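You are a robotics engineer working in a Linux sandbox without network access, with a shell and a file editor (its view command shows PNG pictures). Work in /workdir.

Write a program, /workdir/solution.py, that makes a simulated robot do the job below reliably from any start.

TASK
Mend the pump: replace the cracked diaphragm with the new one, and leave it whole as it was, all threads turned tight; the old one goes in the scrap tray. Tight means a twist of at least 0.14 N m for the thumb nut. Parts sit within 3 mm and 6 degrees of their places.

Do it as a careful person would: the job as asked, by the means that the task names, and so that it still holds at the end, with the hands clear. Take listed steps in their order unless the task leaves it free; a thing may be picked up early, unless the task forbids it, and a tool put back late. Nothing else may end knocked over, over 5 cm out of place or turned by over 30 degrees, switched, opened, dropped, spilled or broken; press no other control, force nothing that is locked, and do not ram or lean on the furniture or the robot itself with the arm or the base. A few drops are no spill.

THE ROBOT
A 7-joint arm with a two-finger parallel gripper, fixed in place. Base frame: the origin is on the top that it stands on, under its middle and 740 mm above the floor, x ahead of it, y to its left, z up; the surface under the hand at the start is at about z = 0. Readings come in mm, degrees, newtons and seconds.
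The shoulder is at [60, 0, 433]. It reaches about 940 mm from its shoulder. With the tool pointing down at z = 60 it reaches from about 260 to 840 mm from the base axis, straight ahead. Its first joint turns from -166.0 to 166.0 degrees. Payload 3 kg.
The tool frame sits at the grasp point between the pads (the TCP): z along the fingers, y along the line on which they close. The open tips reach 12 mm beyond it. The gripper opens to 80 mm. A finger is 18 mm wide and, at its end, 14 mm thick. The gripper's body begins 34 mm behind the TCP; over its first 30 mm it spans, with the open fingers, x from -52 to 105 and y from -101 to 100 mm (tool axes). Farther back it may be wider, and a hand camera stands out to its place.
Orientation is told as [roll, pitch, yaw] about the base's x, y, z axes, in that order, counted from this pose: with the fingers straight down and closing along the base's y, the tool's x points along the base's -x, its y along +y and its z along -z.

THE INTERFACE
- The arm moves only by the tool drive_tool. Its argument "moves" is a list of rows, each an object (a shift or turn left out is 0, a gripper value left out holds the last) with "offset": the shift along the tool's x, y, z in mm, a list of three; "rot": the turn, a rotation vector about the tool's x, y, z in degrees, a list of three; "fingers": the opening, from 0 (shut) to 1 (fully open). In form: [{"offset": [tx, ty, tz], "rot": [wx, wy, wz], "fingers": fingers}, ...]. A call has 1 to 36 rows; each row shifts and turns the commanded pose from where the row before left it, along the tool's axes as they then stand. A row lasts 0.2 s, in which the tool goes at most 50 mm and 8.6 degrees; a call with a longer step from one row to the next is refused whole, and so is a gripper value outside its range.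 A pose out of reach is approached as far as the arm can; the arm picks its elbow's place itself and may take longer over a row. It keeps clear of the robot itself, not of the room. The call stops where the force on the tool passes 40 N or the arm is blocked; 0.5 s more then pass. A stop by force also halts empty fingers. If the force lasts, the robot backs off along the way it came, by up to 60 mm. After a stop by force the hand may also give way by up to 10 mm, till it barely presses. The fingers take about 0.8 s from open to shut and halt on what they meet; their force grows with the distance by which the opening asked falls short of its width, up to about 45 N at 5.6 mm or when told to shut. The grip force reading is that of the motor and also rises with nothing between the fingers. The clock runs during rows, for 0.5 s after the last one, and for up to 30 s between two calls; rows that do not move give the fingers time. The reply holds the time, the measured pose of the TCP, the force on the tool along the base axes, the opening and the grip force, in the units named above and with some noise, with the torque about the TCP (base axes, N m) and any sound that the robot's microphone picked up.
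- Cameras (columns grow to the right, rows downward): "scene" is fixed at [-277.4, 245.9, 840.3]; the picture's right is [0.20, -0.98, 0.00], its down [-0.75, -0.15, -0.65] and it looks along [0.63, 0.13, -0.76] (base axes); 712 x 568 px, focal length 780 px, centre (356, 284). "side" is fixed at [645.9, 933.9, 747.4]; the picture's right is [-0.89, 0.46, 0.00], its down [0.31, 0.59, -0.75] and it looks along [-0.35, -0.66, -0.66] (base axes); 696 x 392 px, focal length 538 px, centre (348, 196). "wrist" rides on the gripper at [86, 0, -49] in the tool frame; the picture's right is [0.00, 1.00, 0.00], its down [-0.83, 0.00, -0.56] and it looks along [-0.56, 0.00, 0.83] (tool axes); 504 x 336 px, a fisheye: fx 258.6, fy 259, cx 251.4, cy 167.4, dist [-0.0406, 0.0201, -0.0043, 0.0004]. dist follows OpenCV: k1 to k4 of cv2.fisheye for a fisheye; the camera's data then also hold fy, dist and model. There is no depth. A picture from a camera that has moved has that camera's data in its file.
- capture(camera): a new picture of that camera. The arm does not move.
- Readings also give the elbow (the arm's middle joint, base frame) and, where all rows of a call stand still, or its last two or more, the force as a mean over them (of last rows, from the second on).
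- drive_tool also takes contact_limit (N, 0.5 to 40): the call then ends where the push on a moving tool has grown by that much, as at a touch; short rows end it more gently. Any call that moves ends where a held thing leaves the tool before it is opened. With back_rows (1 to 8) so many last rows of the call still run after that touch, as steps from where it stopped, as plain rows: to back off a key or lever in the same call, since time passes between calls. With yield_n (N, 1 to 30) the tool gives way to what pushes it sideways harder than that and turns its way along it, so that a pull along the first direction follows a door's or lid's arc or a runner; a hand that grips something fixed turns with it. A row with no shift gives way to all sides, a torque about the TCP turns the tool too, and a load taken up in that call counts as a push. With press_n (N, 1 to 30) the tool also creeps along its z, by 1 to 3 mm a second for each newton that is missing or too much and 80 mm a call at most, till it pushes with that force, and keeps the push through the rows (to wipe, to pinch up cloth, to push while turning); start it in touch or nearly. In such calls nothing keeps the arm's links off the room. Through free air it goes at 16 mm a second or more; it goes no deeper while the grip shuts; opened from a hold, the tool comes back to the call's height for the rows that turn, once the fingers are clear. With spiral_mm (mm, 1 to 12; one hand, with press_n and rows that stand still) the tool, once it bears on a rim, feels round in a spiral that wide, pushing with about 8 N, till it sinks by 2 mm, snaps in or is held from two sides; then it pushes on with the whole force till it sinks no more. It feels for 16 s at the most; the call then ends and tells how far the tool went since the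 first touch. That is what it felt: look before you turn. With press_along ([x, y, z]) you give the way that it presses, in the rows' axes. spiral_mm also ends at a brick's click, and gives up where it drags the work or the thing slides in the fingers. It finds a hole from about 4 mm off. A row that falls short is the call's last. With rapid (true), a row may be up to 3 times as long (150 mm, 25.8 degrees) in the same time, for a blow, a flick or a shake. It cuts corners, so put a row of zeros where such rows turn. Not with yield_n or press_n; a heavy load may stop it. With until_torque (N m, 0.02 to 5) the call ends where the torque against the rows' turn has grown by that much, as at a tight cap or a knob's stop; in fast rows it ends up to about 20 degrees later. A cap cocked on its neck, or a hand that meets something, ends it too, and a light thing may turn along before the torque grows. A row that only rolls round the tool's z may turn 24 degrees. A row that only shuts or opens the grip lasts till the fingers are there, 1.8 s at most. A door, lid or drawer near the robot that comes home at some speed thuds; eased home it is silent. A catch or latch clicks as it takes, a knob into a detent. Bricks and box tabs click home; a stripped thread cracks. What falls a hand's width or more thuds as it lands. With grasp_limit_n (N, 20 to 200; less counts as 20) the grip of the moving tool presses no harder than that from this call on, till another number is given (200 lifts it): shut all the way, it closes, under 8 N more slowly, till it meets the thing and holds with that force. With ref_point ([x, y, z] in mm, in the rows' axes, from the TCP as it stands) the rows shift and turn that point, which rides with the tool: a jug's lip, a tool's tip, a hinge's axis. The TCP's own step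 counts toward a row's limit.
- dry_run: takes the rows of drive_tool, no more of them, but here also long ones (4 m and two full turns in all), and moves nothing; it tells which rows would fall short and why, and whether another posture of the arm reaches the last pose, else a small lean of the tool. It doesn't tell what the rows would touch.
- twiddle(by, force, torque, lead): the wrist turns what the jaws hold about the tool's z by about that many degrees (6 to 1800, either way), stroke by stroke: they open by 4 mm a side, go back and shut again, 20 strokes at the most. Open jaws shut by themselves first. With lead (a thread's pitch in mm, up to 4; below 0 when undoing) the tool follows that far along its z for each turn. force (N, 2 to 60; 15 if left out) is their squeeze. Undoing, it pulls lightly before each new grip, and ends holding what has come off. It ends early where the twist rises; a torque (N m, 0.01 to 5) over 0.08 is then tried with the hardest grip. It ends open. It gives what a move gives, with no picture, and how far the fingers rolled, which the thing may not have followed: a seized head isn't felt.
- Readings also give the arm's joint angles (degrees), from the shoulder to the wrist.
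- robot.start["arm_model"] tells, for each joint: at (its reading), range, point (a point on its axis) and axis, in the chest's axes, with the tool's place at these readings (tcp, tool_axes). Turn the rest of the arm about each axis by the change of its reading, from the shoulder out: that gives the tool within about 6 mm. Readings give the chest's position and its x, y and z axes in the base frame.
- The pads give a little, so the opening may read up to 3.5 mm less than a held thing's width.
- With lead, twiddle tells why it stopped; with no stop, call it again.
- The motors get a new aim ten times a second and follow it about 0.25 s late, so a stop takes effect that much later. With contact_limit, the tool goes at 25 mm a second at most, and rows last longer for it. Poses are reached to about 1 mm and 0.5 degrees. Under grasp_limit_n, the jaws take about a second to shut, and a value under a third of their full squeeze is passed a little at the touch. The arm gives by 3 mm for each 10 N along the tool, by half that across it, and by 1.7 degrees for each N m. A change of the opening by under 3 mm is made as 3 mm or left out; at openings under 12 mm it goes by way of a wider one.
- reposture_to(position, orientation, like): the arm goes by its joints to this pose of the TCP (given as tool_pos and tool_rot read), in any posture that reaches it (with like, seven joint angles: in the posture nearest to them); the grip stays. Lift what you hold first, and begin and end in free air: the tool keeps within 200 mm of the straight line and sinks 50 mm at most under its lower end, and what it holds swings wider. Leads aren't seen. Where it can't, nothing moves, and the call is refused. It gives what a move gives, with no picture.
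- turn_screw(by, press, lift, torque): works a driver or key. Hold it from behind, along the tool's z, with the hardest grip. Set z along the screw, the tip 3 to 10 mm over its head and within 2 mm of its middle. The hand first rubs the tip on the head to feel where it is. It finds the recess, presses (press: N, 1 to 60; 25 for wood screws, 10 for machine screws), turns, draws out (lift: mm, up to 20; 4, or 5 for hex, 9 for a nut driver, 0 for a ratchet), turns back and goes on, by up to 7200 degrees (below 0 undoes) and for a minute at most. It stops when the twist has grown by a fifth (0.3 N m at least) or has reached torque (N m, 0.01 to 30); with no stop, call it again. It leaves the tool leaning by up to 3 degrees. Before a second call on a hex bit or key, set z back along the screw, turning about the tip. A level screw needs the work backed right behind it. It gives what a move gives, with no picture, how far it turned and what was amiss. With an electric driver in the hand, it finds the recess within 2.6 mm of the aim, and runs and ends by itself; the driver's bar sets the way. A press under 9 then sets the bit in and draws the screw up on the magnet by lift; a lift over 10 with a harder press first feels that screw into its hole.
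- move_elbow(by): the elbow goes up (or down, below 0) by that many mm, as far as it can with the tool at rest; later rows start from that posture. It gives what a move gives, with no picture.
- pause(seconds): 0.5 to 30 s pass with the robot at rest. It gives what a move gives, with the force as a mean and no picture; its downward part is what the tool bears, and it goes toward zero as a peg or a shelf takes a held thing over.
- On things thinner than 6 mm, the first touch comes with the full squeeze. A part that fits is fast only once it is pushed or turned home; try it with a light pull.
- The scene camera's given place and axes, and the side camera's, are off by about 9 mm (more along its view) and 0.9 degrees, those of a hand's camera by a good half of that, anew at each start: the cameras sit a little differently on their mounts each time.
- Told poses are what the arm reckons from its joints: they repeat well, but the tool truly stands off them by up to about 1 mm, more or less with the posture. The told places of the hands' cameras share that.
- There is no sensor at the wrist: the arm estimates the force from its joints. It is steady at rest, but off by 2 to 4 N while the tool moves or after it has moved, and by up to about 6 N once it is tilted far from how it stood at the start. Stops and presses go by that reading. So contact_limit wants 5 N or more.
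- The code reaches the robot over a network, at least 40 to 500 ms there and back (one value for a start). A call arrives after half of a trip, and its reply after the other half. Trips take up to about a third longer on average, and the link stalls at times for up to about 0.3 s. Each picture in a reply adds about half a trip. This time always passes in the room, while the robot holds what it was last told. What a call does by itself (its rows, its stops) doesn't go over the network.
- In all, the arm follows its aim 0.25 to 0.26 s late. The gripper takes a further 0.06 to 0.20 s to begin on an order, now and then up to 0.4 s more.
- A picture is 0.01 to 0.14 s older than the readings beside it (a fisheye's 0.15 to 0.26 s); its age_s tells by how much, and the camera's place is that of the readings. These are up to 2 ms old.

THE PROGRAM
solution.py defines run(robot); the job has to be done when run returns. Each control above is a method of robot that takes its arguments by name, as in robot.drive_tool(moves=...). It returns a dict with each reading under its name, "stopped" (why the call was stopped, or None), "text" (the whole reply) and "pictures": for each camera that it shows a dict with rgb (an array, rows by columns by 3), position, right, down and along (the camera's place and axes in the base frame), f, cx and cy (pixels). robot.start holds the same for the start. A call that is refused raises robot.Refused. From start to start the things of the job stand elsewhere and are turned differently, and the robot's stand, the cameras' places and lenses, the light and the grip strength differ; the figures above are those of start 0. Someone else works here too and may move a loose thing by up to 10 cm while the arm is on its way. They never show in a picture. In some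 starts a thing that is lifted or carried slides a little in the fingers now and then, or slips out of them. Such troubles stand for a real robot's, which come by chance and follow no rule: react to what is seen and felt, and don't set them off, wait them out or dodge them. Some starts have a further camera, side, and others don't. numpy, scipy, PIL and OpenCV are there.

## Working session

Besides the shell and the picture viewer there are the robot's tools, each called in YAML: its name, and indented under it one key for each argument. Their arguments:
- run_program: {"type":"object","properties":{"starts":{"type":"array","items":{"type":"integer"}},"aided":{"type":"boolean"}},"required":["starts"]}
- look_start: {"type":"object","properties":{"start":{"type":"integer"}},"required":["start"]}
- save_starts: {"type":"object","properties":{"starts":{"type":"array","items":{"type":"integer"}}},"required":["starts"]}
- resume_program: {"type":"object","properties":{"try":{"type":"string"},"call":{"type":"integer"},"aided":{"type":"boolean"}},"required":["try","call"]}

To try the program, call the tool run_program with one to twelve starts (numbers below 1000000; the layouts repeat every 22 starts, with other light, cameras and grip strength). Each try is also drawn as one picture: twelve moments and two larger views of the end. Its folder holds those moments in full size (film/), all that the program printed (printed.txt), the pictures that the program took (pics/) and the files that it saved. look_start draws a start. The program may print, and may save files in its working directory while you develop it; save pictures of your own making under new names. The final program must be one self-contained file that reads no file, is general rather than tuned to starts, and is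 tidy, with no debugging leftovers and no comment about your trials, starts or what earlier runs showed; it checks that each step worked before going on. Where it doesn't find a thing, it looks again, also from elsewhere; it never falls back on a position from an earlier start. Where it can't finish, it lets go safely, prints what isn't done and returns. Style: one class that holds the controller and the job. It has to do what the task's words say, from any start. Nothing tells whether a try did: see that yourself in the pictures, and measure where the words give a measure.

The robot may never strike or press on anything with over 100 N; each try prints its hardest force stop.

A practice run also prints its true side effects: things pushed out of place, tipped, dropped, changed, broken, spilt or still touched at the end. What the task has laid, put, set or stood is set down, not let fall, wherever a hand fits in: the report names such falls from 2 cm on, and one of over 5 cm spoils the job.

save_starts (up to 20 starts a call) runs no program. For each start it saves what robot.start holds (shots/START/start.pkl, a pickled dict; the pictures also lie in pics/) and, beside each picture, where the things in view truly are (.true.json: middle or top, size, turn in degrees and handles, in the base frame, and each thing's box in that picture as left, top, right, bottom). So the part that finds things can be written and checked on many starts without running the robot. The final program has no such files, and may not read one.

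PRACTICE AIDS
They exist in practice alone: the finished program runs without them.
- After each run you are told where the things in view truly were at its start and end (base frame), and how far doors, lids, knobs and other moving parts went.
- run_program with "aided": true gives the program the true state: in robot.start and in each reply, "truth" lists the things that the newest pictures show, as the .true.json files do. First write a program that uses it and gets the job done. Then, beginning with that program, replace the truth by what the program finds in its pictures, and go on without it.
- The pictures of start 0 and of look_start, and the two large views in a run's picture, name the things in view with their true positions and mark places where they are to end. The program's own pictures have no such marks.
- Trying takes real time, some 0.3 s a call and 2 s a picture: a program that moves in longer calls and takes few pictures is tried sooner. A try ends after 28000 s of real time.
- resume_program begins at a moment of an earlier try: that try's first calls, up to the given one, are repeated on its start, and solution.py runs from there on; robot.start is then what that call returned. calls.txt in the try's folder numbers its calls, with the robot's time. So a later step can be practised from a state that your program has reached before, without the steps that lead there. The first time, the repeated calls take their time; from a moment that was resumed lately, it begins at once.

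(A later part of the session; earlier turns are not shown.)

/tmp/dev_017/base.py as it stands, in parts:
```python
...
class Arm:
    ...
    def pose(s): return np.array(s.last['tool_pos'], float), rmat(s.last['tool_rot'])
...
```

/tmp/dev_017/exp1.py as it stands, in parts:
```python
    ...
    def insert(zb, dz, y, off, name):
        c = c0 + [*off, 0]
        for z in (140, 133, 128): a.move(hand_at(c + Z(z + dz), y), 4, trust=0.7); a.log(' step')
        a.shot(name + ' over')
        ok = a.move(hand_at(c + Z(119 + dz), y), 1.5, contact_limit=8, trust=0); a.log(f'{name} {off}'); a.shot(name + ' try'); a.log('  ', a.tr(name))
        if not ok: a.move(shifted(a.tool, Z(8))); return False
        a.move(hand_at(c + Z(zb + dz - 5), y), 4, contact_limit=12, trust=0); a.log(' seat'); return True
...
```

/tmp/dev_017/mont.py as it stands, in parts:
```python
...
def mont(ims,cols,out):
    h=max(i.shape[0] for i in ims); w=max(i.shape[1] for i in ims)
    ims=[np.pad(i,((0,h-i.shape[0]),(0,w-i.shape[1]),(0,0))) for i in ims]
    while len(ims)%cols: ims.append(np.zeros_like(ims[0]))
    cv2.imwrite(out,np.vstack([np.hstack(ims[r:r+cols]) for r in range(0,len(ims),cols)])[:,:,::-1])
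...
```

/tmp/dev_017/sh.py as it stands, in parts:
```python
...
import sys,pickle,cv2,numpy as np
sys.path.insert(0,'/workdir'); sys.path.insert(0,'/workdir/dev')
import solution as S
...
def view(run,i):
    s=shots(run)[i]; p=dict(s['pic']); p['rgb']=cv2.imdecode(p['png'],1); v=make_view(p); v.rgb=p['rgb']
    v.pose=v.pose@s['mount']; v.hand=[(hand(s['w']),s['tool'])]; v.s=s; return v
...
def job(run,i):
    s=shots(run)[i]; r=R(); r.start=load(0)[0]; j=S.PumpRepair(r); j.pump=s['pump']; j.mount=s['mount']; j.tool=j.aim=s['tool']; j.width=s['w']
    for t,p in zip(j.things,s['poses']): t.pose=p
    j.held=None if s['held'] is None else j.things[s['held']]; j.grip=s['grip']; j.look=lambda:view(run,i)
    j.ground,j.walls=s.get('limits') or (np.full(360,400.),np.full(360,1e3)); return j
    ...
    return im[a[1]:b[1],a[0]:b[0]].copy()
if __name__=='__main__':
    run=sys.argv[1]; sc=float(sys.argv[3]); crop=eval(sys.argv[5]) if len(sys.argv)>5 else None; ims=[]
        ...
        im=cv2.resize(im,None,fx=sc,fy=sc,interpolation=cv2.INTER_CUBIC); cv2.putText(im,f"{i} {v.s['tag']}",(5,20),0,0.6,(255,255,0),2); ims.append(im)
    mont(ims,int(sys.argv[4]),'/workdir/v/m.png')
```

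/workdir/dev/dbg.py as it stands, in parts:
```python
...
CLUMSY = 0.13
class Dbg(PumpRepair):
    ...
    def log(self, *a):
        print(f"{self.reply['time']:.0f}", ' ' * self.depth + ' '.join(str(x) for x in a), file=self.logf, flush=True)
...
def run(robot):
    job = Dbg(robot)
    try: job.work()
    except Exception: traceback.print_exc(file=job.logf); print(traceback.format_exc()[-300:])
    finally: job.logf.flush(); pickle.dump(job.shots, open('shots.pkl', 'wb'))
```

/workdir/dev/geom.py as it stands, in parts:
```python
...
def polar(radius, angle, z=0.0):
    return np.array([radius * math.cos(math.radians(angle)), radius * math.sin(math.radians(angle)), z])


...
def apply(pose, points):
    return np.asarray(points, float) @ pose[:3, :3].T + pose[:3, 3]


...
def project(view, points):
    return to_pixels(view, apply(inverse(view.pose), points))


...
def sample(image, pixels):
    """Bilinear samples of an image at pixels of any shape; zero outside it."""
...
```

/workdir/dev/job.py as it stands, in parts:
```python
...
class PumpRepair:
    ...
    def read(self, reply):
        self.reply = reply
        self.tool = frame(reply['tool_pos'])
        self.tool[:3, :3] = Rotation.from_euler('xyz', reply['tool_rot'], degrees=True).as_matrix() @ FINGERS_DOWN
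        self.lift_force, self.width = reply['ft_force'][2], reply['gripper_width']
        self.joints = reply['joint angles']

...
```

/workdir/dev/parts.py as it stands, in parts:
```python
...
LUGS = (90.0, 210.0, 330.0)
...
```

```bash
cd /workdir; grep -n -A12 'CLUMSY valve' runs/018_start3/log.txt | cut -c1-120; sed -n '/CLUMSY valve/,/^70[0-9]/p' runs/018_start9/log.txt | cut -c1-125 | head -70
```

```text
54:293   CLUMSY valve plate [375.6, 341.4, 190.4]
55-293   dropped= True 
56-299  recognise= #27#28 valve 0.47(328.1,381.1,-12.9 y54.9 t6.6) 
57-306  recognise= #29#30 valve 0.07(368.5,344.9,0.0 y-155.8 t0.0) 
58-323  recognise= #34#35 valve 0.04(382.1,344.0,0.0 y-156.6 t0.0) 
59-338  recognise= #39#40 valve 0.04(375.3,346.6,0.0 y-158.6 t0.0) 
60-356  recognise= #44#45 valve 0.04(382.2,355.6,0.0 y-150.9 t0.0) 
61-356 withdraw
443   CLUMSY valve plate [500.8, 16.3, 156.0]
444   dropped= True 
447  recognise= #51#52 valve 0.64(501.1,14.7,91.5 y-0.1 t0.5) 
447  locate= valve #51#52 (501.1,14.7,91.5 y-0.1 t0.0)
458  at_home= valve (500.8,14.5,92.0 y-0.0 t0.0) #53#54 True 0.57(500.9,15.0,91.3 y0.1 t0.7)
458 bring pump  
460  locate= pump #55 (602.9,-117.5,0.0 y3.2 t0.0)
460  pick pump #55
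460   best_grip= pump (602.9,-117.5,13.5 y33.2 t0.0v) 70 
471  thread_on
471   measure_grip= True #57 (-0.1,-0.7,12.6 y30.2 t0.5v) w55.9
475   measure_grip= True #58 (-0.5,-0.6,12.8 y30.2 t0.4v) w55.6
481   ! [500.8, 14.7, 125.7] 30 w 55.6 q 8 -16 row 3: F changed by 
483   measure_grip= True #59 (0.1,-0.1,12.8 y30.2 t0.8v) w55.6
489   ! [501.4, 15.2, 125.6] 30 w 55.6 q 9 -16 row 4: F changed by 
491   measure_grip= True #60 (0.0,-0.5,12.7 y30.1 t1.0v) w55.6
497   ! [501.8, 15.1, 125.7] 30 w 55.6 q 8 -16 row 4: F changed by 
498   measure_grip= True #61 (-0.2,-0.6,12.9 y30.4 t0.9v) w55.6
504   ! [500.4, 14.6, 125.8] 30 w 55.6 q 7 -15 row 4: F changed by 
506   measure_grip= True #62 (-0.4,-0.1,12.8 y30.2 t0.8v) w55.6
512   ! [500.6, 16.0, 125.7] 30 w 55.9 q 8 -15 row 3: F changed by 
514   measure_grip= True #63 (-0.1,-0.6,12.4 y30.0 t1.2v) w55.9
520   ! [500.4, 14.4, 125.6] 30 w 55.9 q 8 -16 row 4: F changed by 
522   measure_grip= True #64 (-0.1,-0.4,12.9 y30.3 t1.1v) w55.9
528   ! [500.9, 15.2, 126.1] 32 w 55.9 q 8 -16 row 4: F changed by 
530   measure_grip= True #65 (0.1,-0.4,12.5 y30.3 t2.9v) w55.9
536   ! [500.4, 15.1, 126.0] 29 w 55.9 q 6 -13 row 4: F changed by 
537   park
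537    measure_grip= True #66 (-0.2,-0.4,12.7 y30.2 t1.6v) w55.9
540    set_down (602.7,-116.1,14.3 y32.9 t0.4v) 0
544     CLUMSY pump head [601.4, -116.4, 46.2]
545     dropped= True 
545    set_down= False 
548  recognise= #68#69 pump 0.80(563.0,-135.9,0.0 y2.2 t0.0) 
548  locate= pump #68#69 (563.0,-135.9,0.0 y2.2 t0.0)
548  pick pump #68#69
548   best_grip= pump (563.0,-135.9,13.5 y32.2 t0.0v) 70 
562  thread_on
562   measure_grip= True #71 (-0.5,-0.4,13.2 y30.3 t0.7v) w55.6
566   measure_grip= True #72 (-0.9,-1.0,13.2 y30.3 t0.4v) w55.4
572   ! [500.1, 15.1, 126.3] 31 w 55.4 q 9 -18 row 3: F changed by 
574   measure_grip= True #73 (-0.3,-0.7,13.2 y30.2 t0.8v) w55.4
580   ! [500.4, 14.6, 126.5] 30 w 55.4 q 9 -18 row 3: F changed by 
582   measure_grip= True #74 (-0.3,-0.8,13.7 y29.9 t1.3v) w55.4
586   ! [501.2, 14.8, 136.2] 30 w 55.4 q 10 -18 row 7: F changed by 
587   measure_grip= True #75 (-0.8,-0.9,13.4 y30.1 t0.9v) w55.4
593   ! [499.6, 14.7, 126.5] 30 w 55.4 q 8 -17 row 4: F changed by 
595   measure_grip= True #76 (-0.4,-0.7,13.3 y30.1 t0.6v) w55.4
601   ! [500.6, 15.8, 126.6] 30 w 55.4 q 8 -17 row 3: F changed by 
603   measure_grip= True #77 (-0.4,-0.7,13.6 y29.7 t1.6v) w55.4
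609   ! [499.9, 14.2, 126.4] 30 w 55.4 q 9 -18 row 4: F changed by 
611   measure_grip= True #78 (-0.1,-0.4,13.5 y29.7 t1.8v) w55.4
618   ! [500.3, 14.9, 126.7] 31 w 55.4 q 9 -19 row 3: F changed by 
620   measure_grip= True #79 (-0.6,-0.6,13.5 y29.6 t3.2v) w55.4
627   ! [499.9, 14.7, 127.9] 29 w 55.4 q 9 -18 row 4: F changed by 
629   park
629    measure_grip= True #80 (-0.0,-0.4,13.5 y29.7 t0.2v) w55.4
631    set_down (602.8,-116.0,13.5 y32.9 t0.2v) 0
633     measure_grip= True #82 (-0.5,-0.9,13.5 y30.2 t0.5v) w55.4
636     ! [602.5, -116.9, 14.2] 33 w 55.4 q 5 -34 row 7: F changed by 
641  locate= pump #83 (602.2,-116.1,0.0 y3.1 t0.0)
641  pick pump #83
641   best_grip= pump (602.2,-116.1,13.5 y33.1 t0.0v) 70 
651  thread_on
651   measure_grip= True #85 (-0.4,-0.5,13.0 y30.3 t0.3v) w55.9
656   CLUMSY pump head [500.4, 14.0, 154.7]
657   dropped= True 
660  recognise= #86#87 pump 0.63(741.9,66.5,-21.5 y-76.6 t48.8) 
680  recognise= #88#89 pump 0.54(548.1,-173.8,0.0 y31.2 t0.0) 
687  recognise= #90#91 pump 0.54(521.2,-97.5,13.5 y-264.5 t0.5) 
```

```bash
cd /workdir; cat > /tmp/crop.py <<'E'
import sys; sys.path.insert(0,'/workdir/dev')
from sh import *
def crop(run,i,p,half=60,size=330):
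    v=view(run,i); u=project(v,np.array(p,float)); h=half*v.focal[0]/np.linalg.norm(v.pose[:3,3]-p)
    M=np.array([[size/2/h,0,size/2-u[0]*size/2/h],[0,size/2/h,size/2-u[1]*size/2/h]])
    im=cv2.warpAffine((255*(v.rgb/255.)**.75).astype(np.uint8),M,(size,size),flags=cv2.INTER_CUBIC); cv2.putText(im,f"{run[-7:]} #{i}",(5,15),0,.5,(255,255,0),1); return im
if __name__=='__main__': mont([crop(*a) for a in eval(sys.argv[1])],int(sys.argv[2]),'/workdir/v/m.png')
E
python3 /tmp/crop.py "[('018_start9',51,(500,15,109)),('018_start9',53,(500,15,109)),('018_start9',54,(500,15,109)),('018_start9',88,(530,-100,10),120),('018_start3',27,(328,381,3)),('018_start3',28,(328,381,3)),('018_start6',30,(530,60,10),90),('018_start6',31,(530,60,10),90),('018_start5',len(shots('018_start5'))-1,(564,12,16),90),('018_start10',11,(411,257,13),90)]" 5
```

```text
(no output)
```

View /workdir/v/m.png

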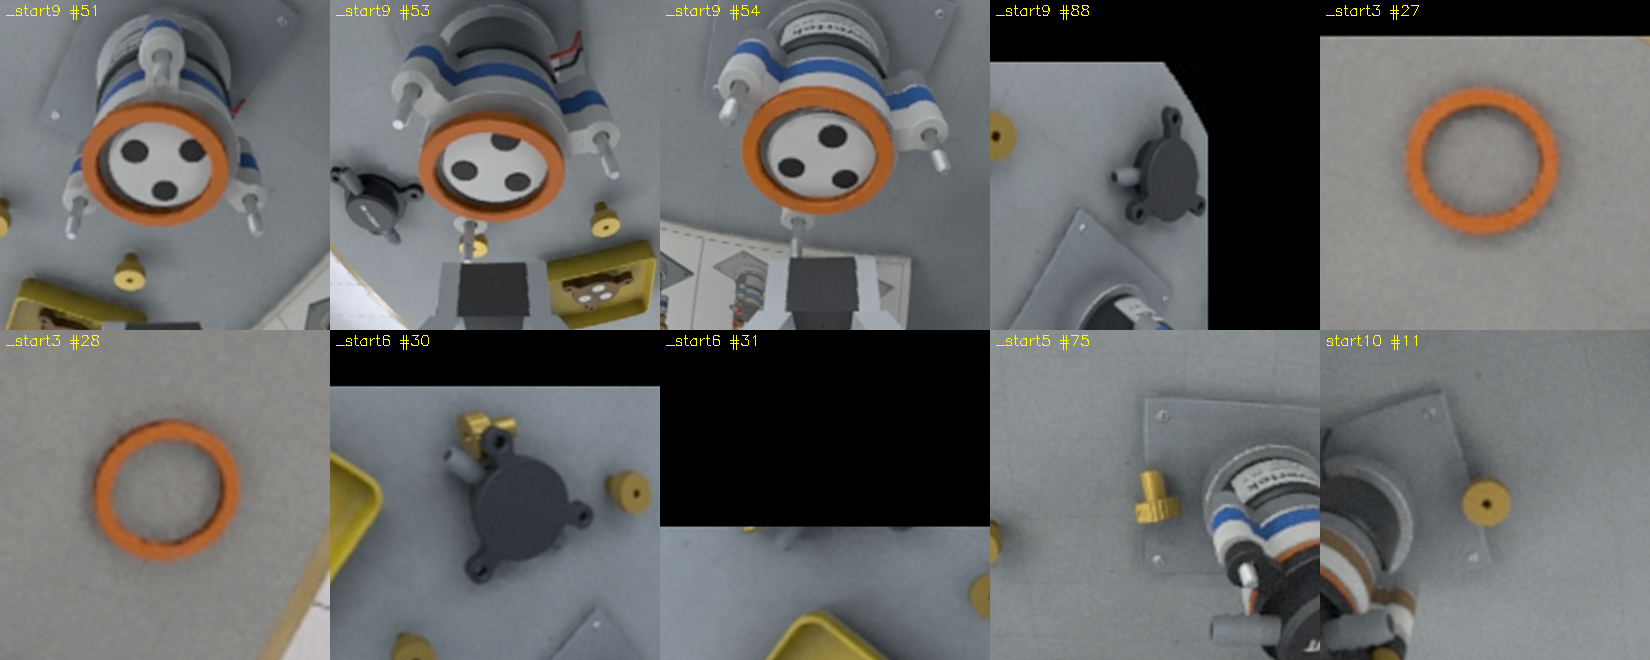

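```bash
cd /workdir
sed -n '/CLUMSY/,/^12[0-9]/p' runs/018_start10/log.txt | cut -c1-140 | head -16; grep survey= runs/018_start10/log.txt; sed -n '/^541/,/^64[0-9]/p' runs/018_start4/log.txt | cut -c1-120 | grep -v '!' | head -32
```

```text
93    CLUMSY thumb nut [378.9, 252.4, 191.2]
93    dropped= True 
98   recognise= #7#8 thumb 0.96(410.7,257.3,0.0 y-13.6 t0.0) 
98   locate= thumb #7#8 (410.7,257.3,0.0 y-231.6 t0.0)
98   pick thumb #7#8
98    best_grip= thumb (409.7,255.5,25.6 y60.0 t24.0v) 36 
106    ! [401.5, 240.3, 64.6] 60 w 36.0 q 20 -38 SHORT
108    ! [405.1, 247.2, 50.0] 60 w 36.0 q 26 -48 SHORT
110   pick= False 
114   recognise= #10#11 thumb 0.98(410.6,257.1,0.0 y-245.3 t0.0) 
114   locate= thumb #10#11 (410.6,257.1,0.0 y-231.3 t0.0)
114   pick thumb #10#11
114    best_grip= thumb (409.6,255.4,25.6 y60.0 t24.0v) 36 
122    ! [400.7, 239.9, 68.5] 60 w 36.0 q 27 -47 SHORT
20 survey=  (470.5,307.4,0.0 y-135.0 t0.0) mount [-1.2  0.9  0.6]
541   CLUMSY thumb nut [393.7, 311.6, 190.2]
541   dropped= True 
541  start_nut= False 
546  recognise= #65#66 thumb 0.89(426.3,303.7,5.3 y-73.6 t68.0) 
546  locate= thumb #65#66 (426.3,303.7,5.3 y-199.9 t68.0)
546  pick thumb #65#66
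546   best_grip= thumb (407.6,298.2,18.2 y-163.6 t0.0v) 37 
559  start_nut 90
559   park
559    measure_grip= True #68 (18.9,-0.4,11.6 y34.0 t110.5) w23.6
564    set_down (451.3,334.4,22.9 y-230.7 t28.0v) 0
566     measure_grip= True #70 (17.6,0.4,12.9 y35.5 t111.7) w23.6
575  start_nut= False 
579  recognise= #71#72 thumb 0.91(458.5,325.3,5.3 y-139.7 t68.0) 
579  locate= thumb #71#72 (458.5,325.3,5.3 y-259.7 t68.0)
579  pick thumb #71#72
579   best_grip= thumb (445.2,341.0,18.1 y-49.7 t12.0v) 37 
593  start_nut 90
593   park
593    measure_grip= True #74 (-17.1,-0.3,20.5 y-133.6 t132.4) w23.6
599    set_down (461.2,328.6,26.4 y39.4 t132.4) 0
602     measure_grip= True #76 (-16.1,0.6,20.1 y-133.8 t132.1) w23.6
610  start_nut= False 
612  locate= thumb #77 (460.7,329.3,0.0 y-198.0 t0.0)
612  pick thumb #77
612   best_grip= thumb (460.7,329.3,26.0 y90.0 t0.0v) 36 
624  start_nut 90
629   measure_grip= True #79 (0.3,-1.1,26.0 y-71.9 t0.4v) w24.0
640   pull_test= True F -17.5 z 148.5
```

View /workdir/runs/018_start10/film/06_136s.png

```text
The path /workdir/runs/018_start10/film/06_136s.png does not exist. Please provide a valid path.
```

```bash
cd /workdir; cat > /tmp/t14.py <<'E'
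import sys; sys.path.insert(0,'/workdir/dev')
from sh import *
ims=[]
for run in ['017_start13','017_start0','017_start2','017_start8','017_start14','017_start16','017_start20','016_start1','018_start4','018_start5','018_start7','018_start11']:
    L=open(f'/workdir/runs/{run}/log.txt').read()
    import re
    i=[int(m[1]) for m in re.finditer(r'locate= valve #(\d+)[^(]*\([^,]*,[^,]*,0.0',L)][0]
    v=view(run,i); j=job(run,i+1); p=j.valve.pose
    c=cv2.GaussianBlur(v.colour,(0,0),.8)
    g=lambda pts: sample(c,project(v,apply(p,pts)))
    boss=g([polar(5,a,16) for a in range(0,360,60)]).mean(0); lug=g([polar(32,a,12) for a in LUGS])[:,0]
    bench=g([polar(r,a,0) for a in range(0,360,20) for r in (60,80)])[:,0]
    print(run,boss,lug,np.percentile(bench,[10,50,90]))
    m=(c[...,0]-ndimage.median_filter(c[::6,::6,0],21).repeat(6,0).repeat(6,1)>0.07)&(np.abs(c[...,1:]).max(2)<.12)
    im=v.rgb.copy(); im[m]=(255,0,255); ims.append(im[::2,::2] if 0 else cv2.resize(im,None,fx=.7,fy=.7))
mont(ims,4,'/workdir/v/m.png')
E
python3 /tmp/t14.py
```

```text
017_start13 [0.13 0.03 0.03] [0.   0.07 0.07] [-0.07 -0.02 -0.  ]
017_start0 [0.12 0.03 0.03] [0.06 0.07 0.09] [-0.04 -0.03  0.01]
017_start2 [0.15 0.03 0.03] [0.1  0.11 0.11] [-0.04 -0.    0.01]Traceback (most recent call last):
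  File "/tmp/t14.py", line 7, in <module>
    i=[int(m[1]) for m in re.finditer(r'locate= valve #(\d+)[^(]*\([^,]*,[^,]*,0.0',L)][0]
      ~~~~~~~~~~~~~~~~~~~~~~~~~~~~~~~~~~~~~~~~~~~~~~~~~~~~~~~~~~~~~~~~~~~~~~~~~~~~~~~~~^^^
IndexError: list index out of range
```

View /workdir/v/m.png

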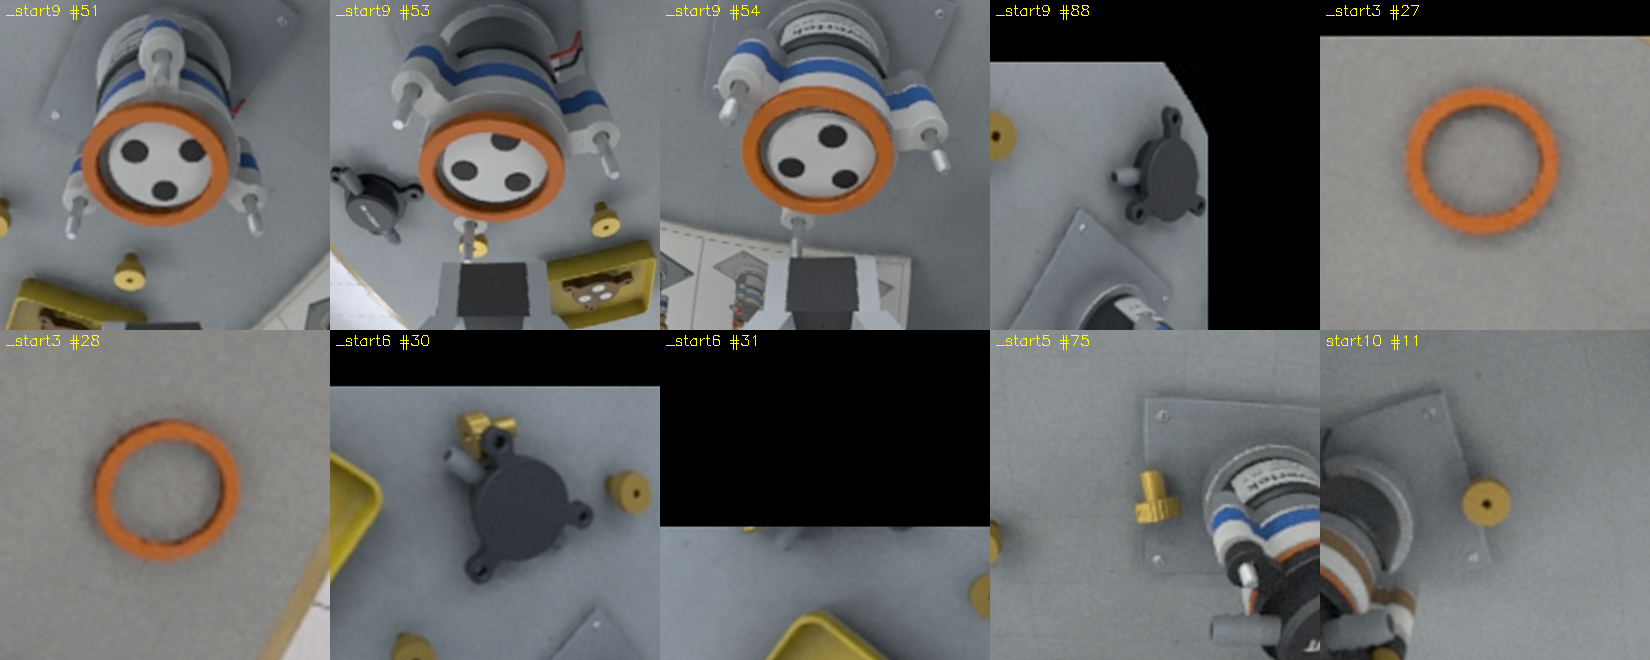

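```bash
cd /workdir; sed -i 's/,\[^,\]\*,0.0/,[^,]*,-?0.0/' /tmp/t14.py; python3 /tmp/t14.py
```

```text
017_start13 [0.13 0.03 0.03] [0.   0.07 0.07] [-0.07 -0.02 -0.  ]
017_start0 [0.12 0.03 0.03] [0.06 0.07 0.09] [-0.04 -0.03  0.01]
017_start2 [0.15 0.03 0.03] [0.1  0.11 0.11] [-0.04 -0.    0.01]
017_start8 [0.14 0.03 0.02] [0.1  0.07 0.1 ] [-0.08 -0.01  0.01]
017_start14 [0.15 0.03 0.02] [0.11 0.1  0.11] [-0.04 -0.    0.01]
017_start16 [0.11 0.03 0.02] [0.03 0.05 0.09] [-0.07 -0.03 -0.01]
017_start20 [0.11 0.03 0.02] [0.06 0.07 0.08] [-0.03 -0.03 -0.  ]Traceback (most recent call last):
  File "/tmp/t14.py", line 7, in <module>
    i=[int(m[1]) for m in re.finditer(r'locate= valve #(\d+)[^(]*\([^,]*,[^,]*,-?0.0',L)][0]
      ~~~~~~~~~~~~~~~~~~~~~~~~~~~~~~~~~~~~~~~~~~~~~~~~~~~~~~~~~~~~~~~~~~~~~~~~~~~~~~~~~~~^^^
IndexError: list index out of range
```

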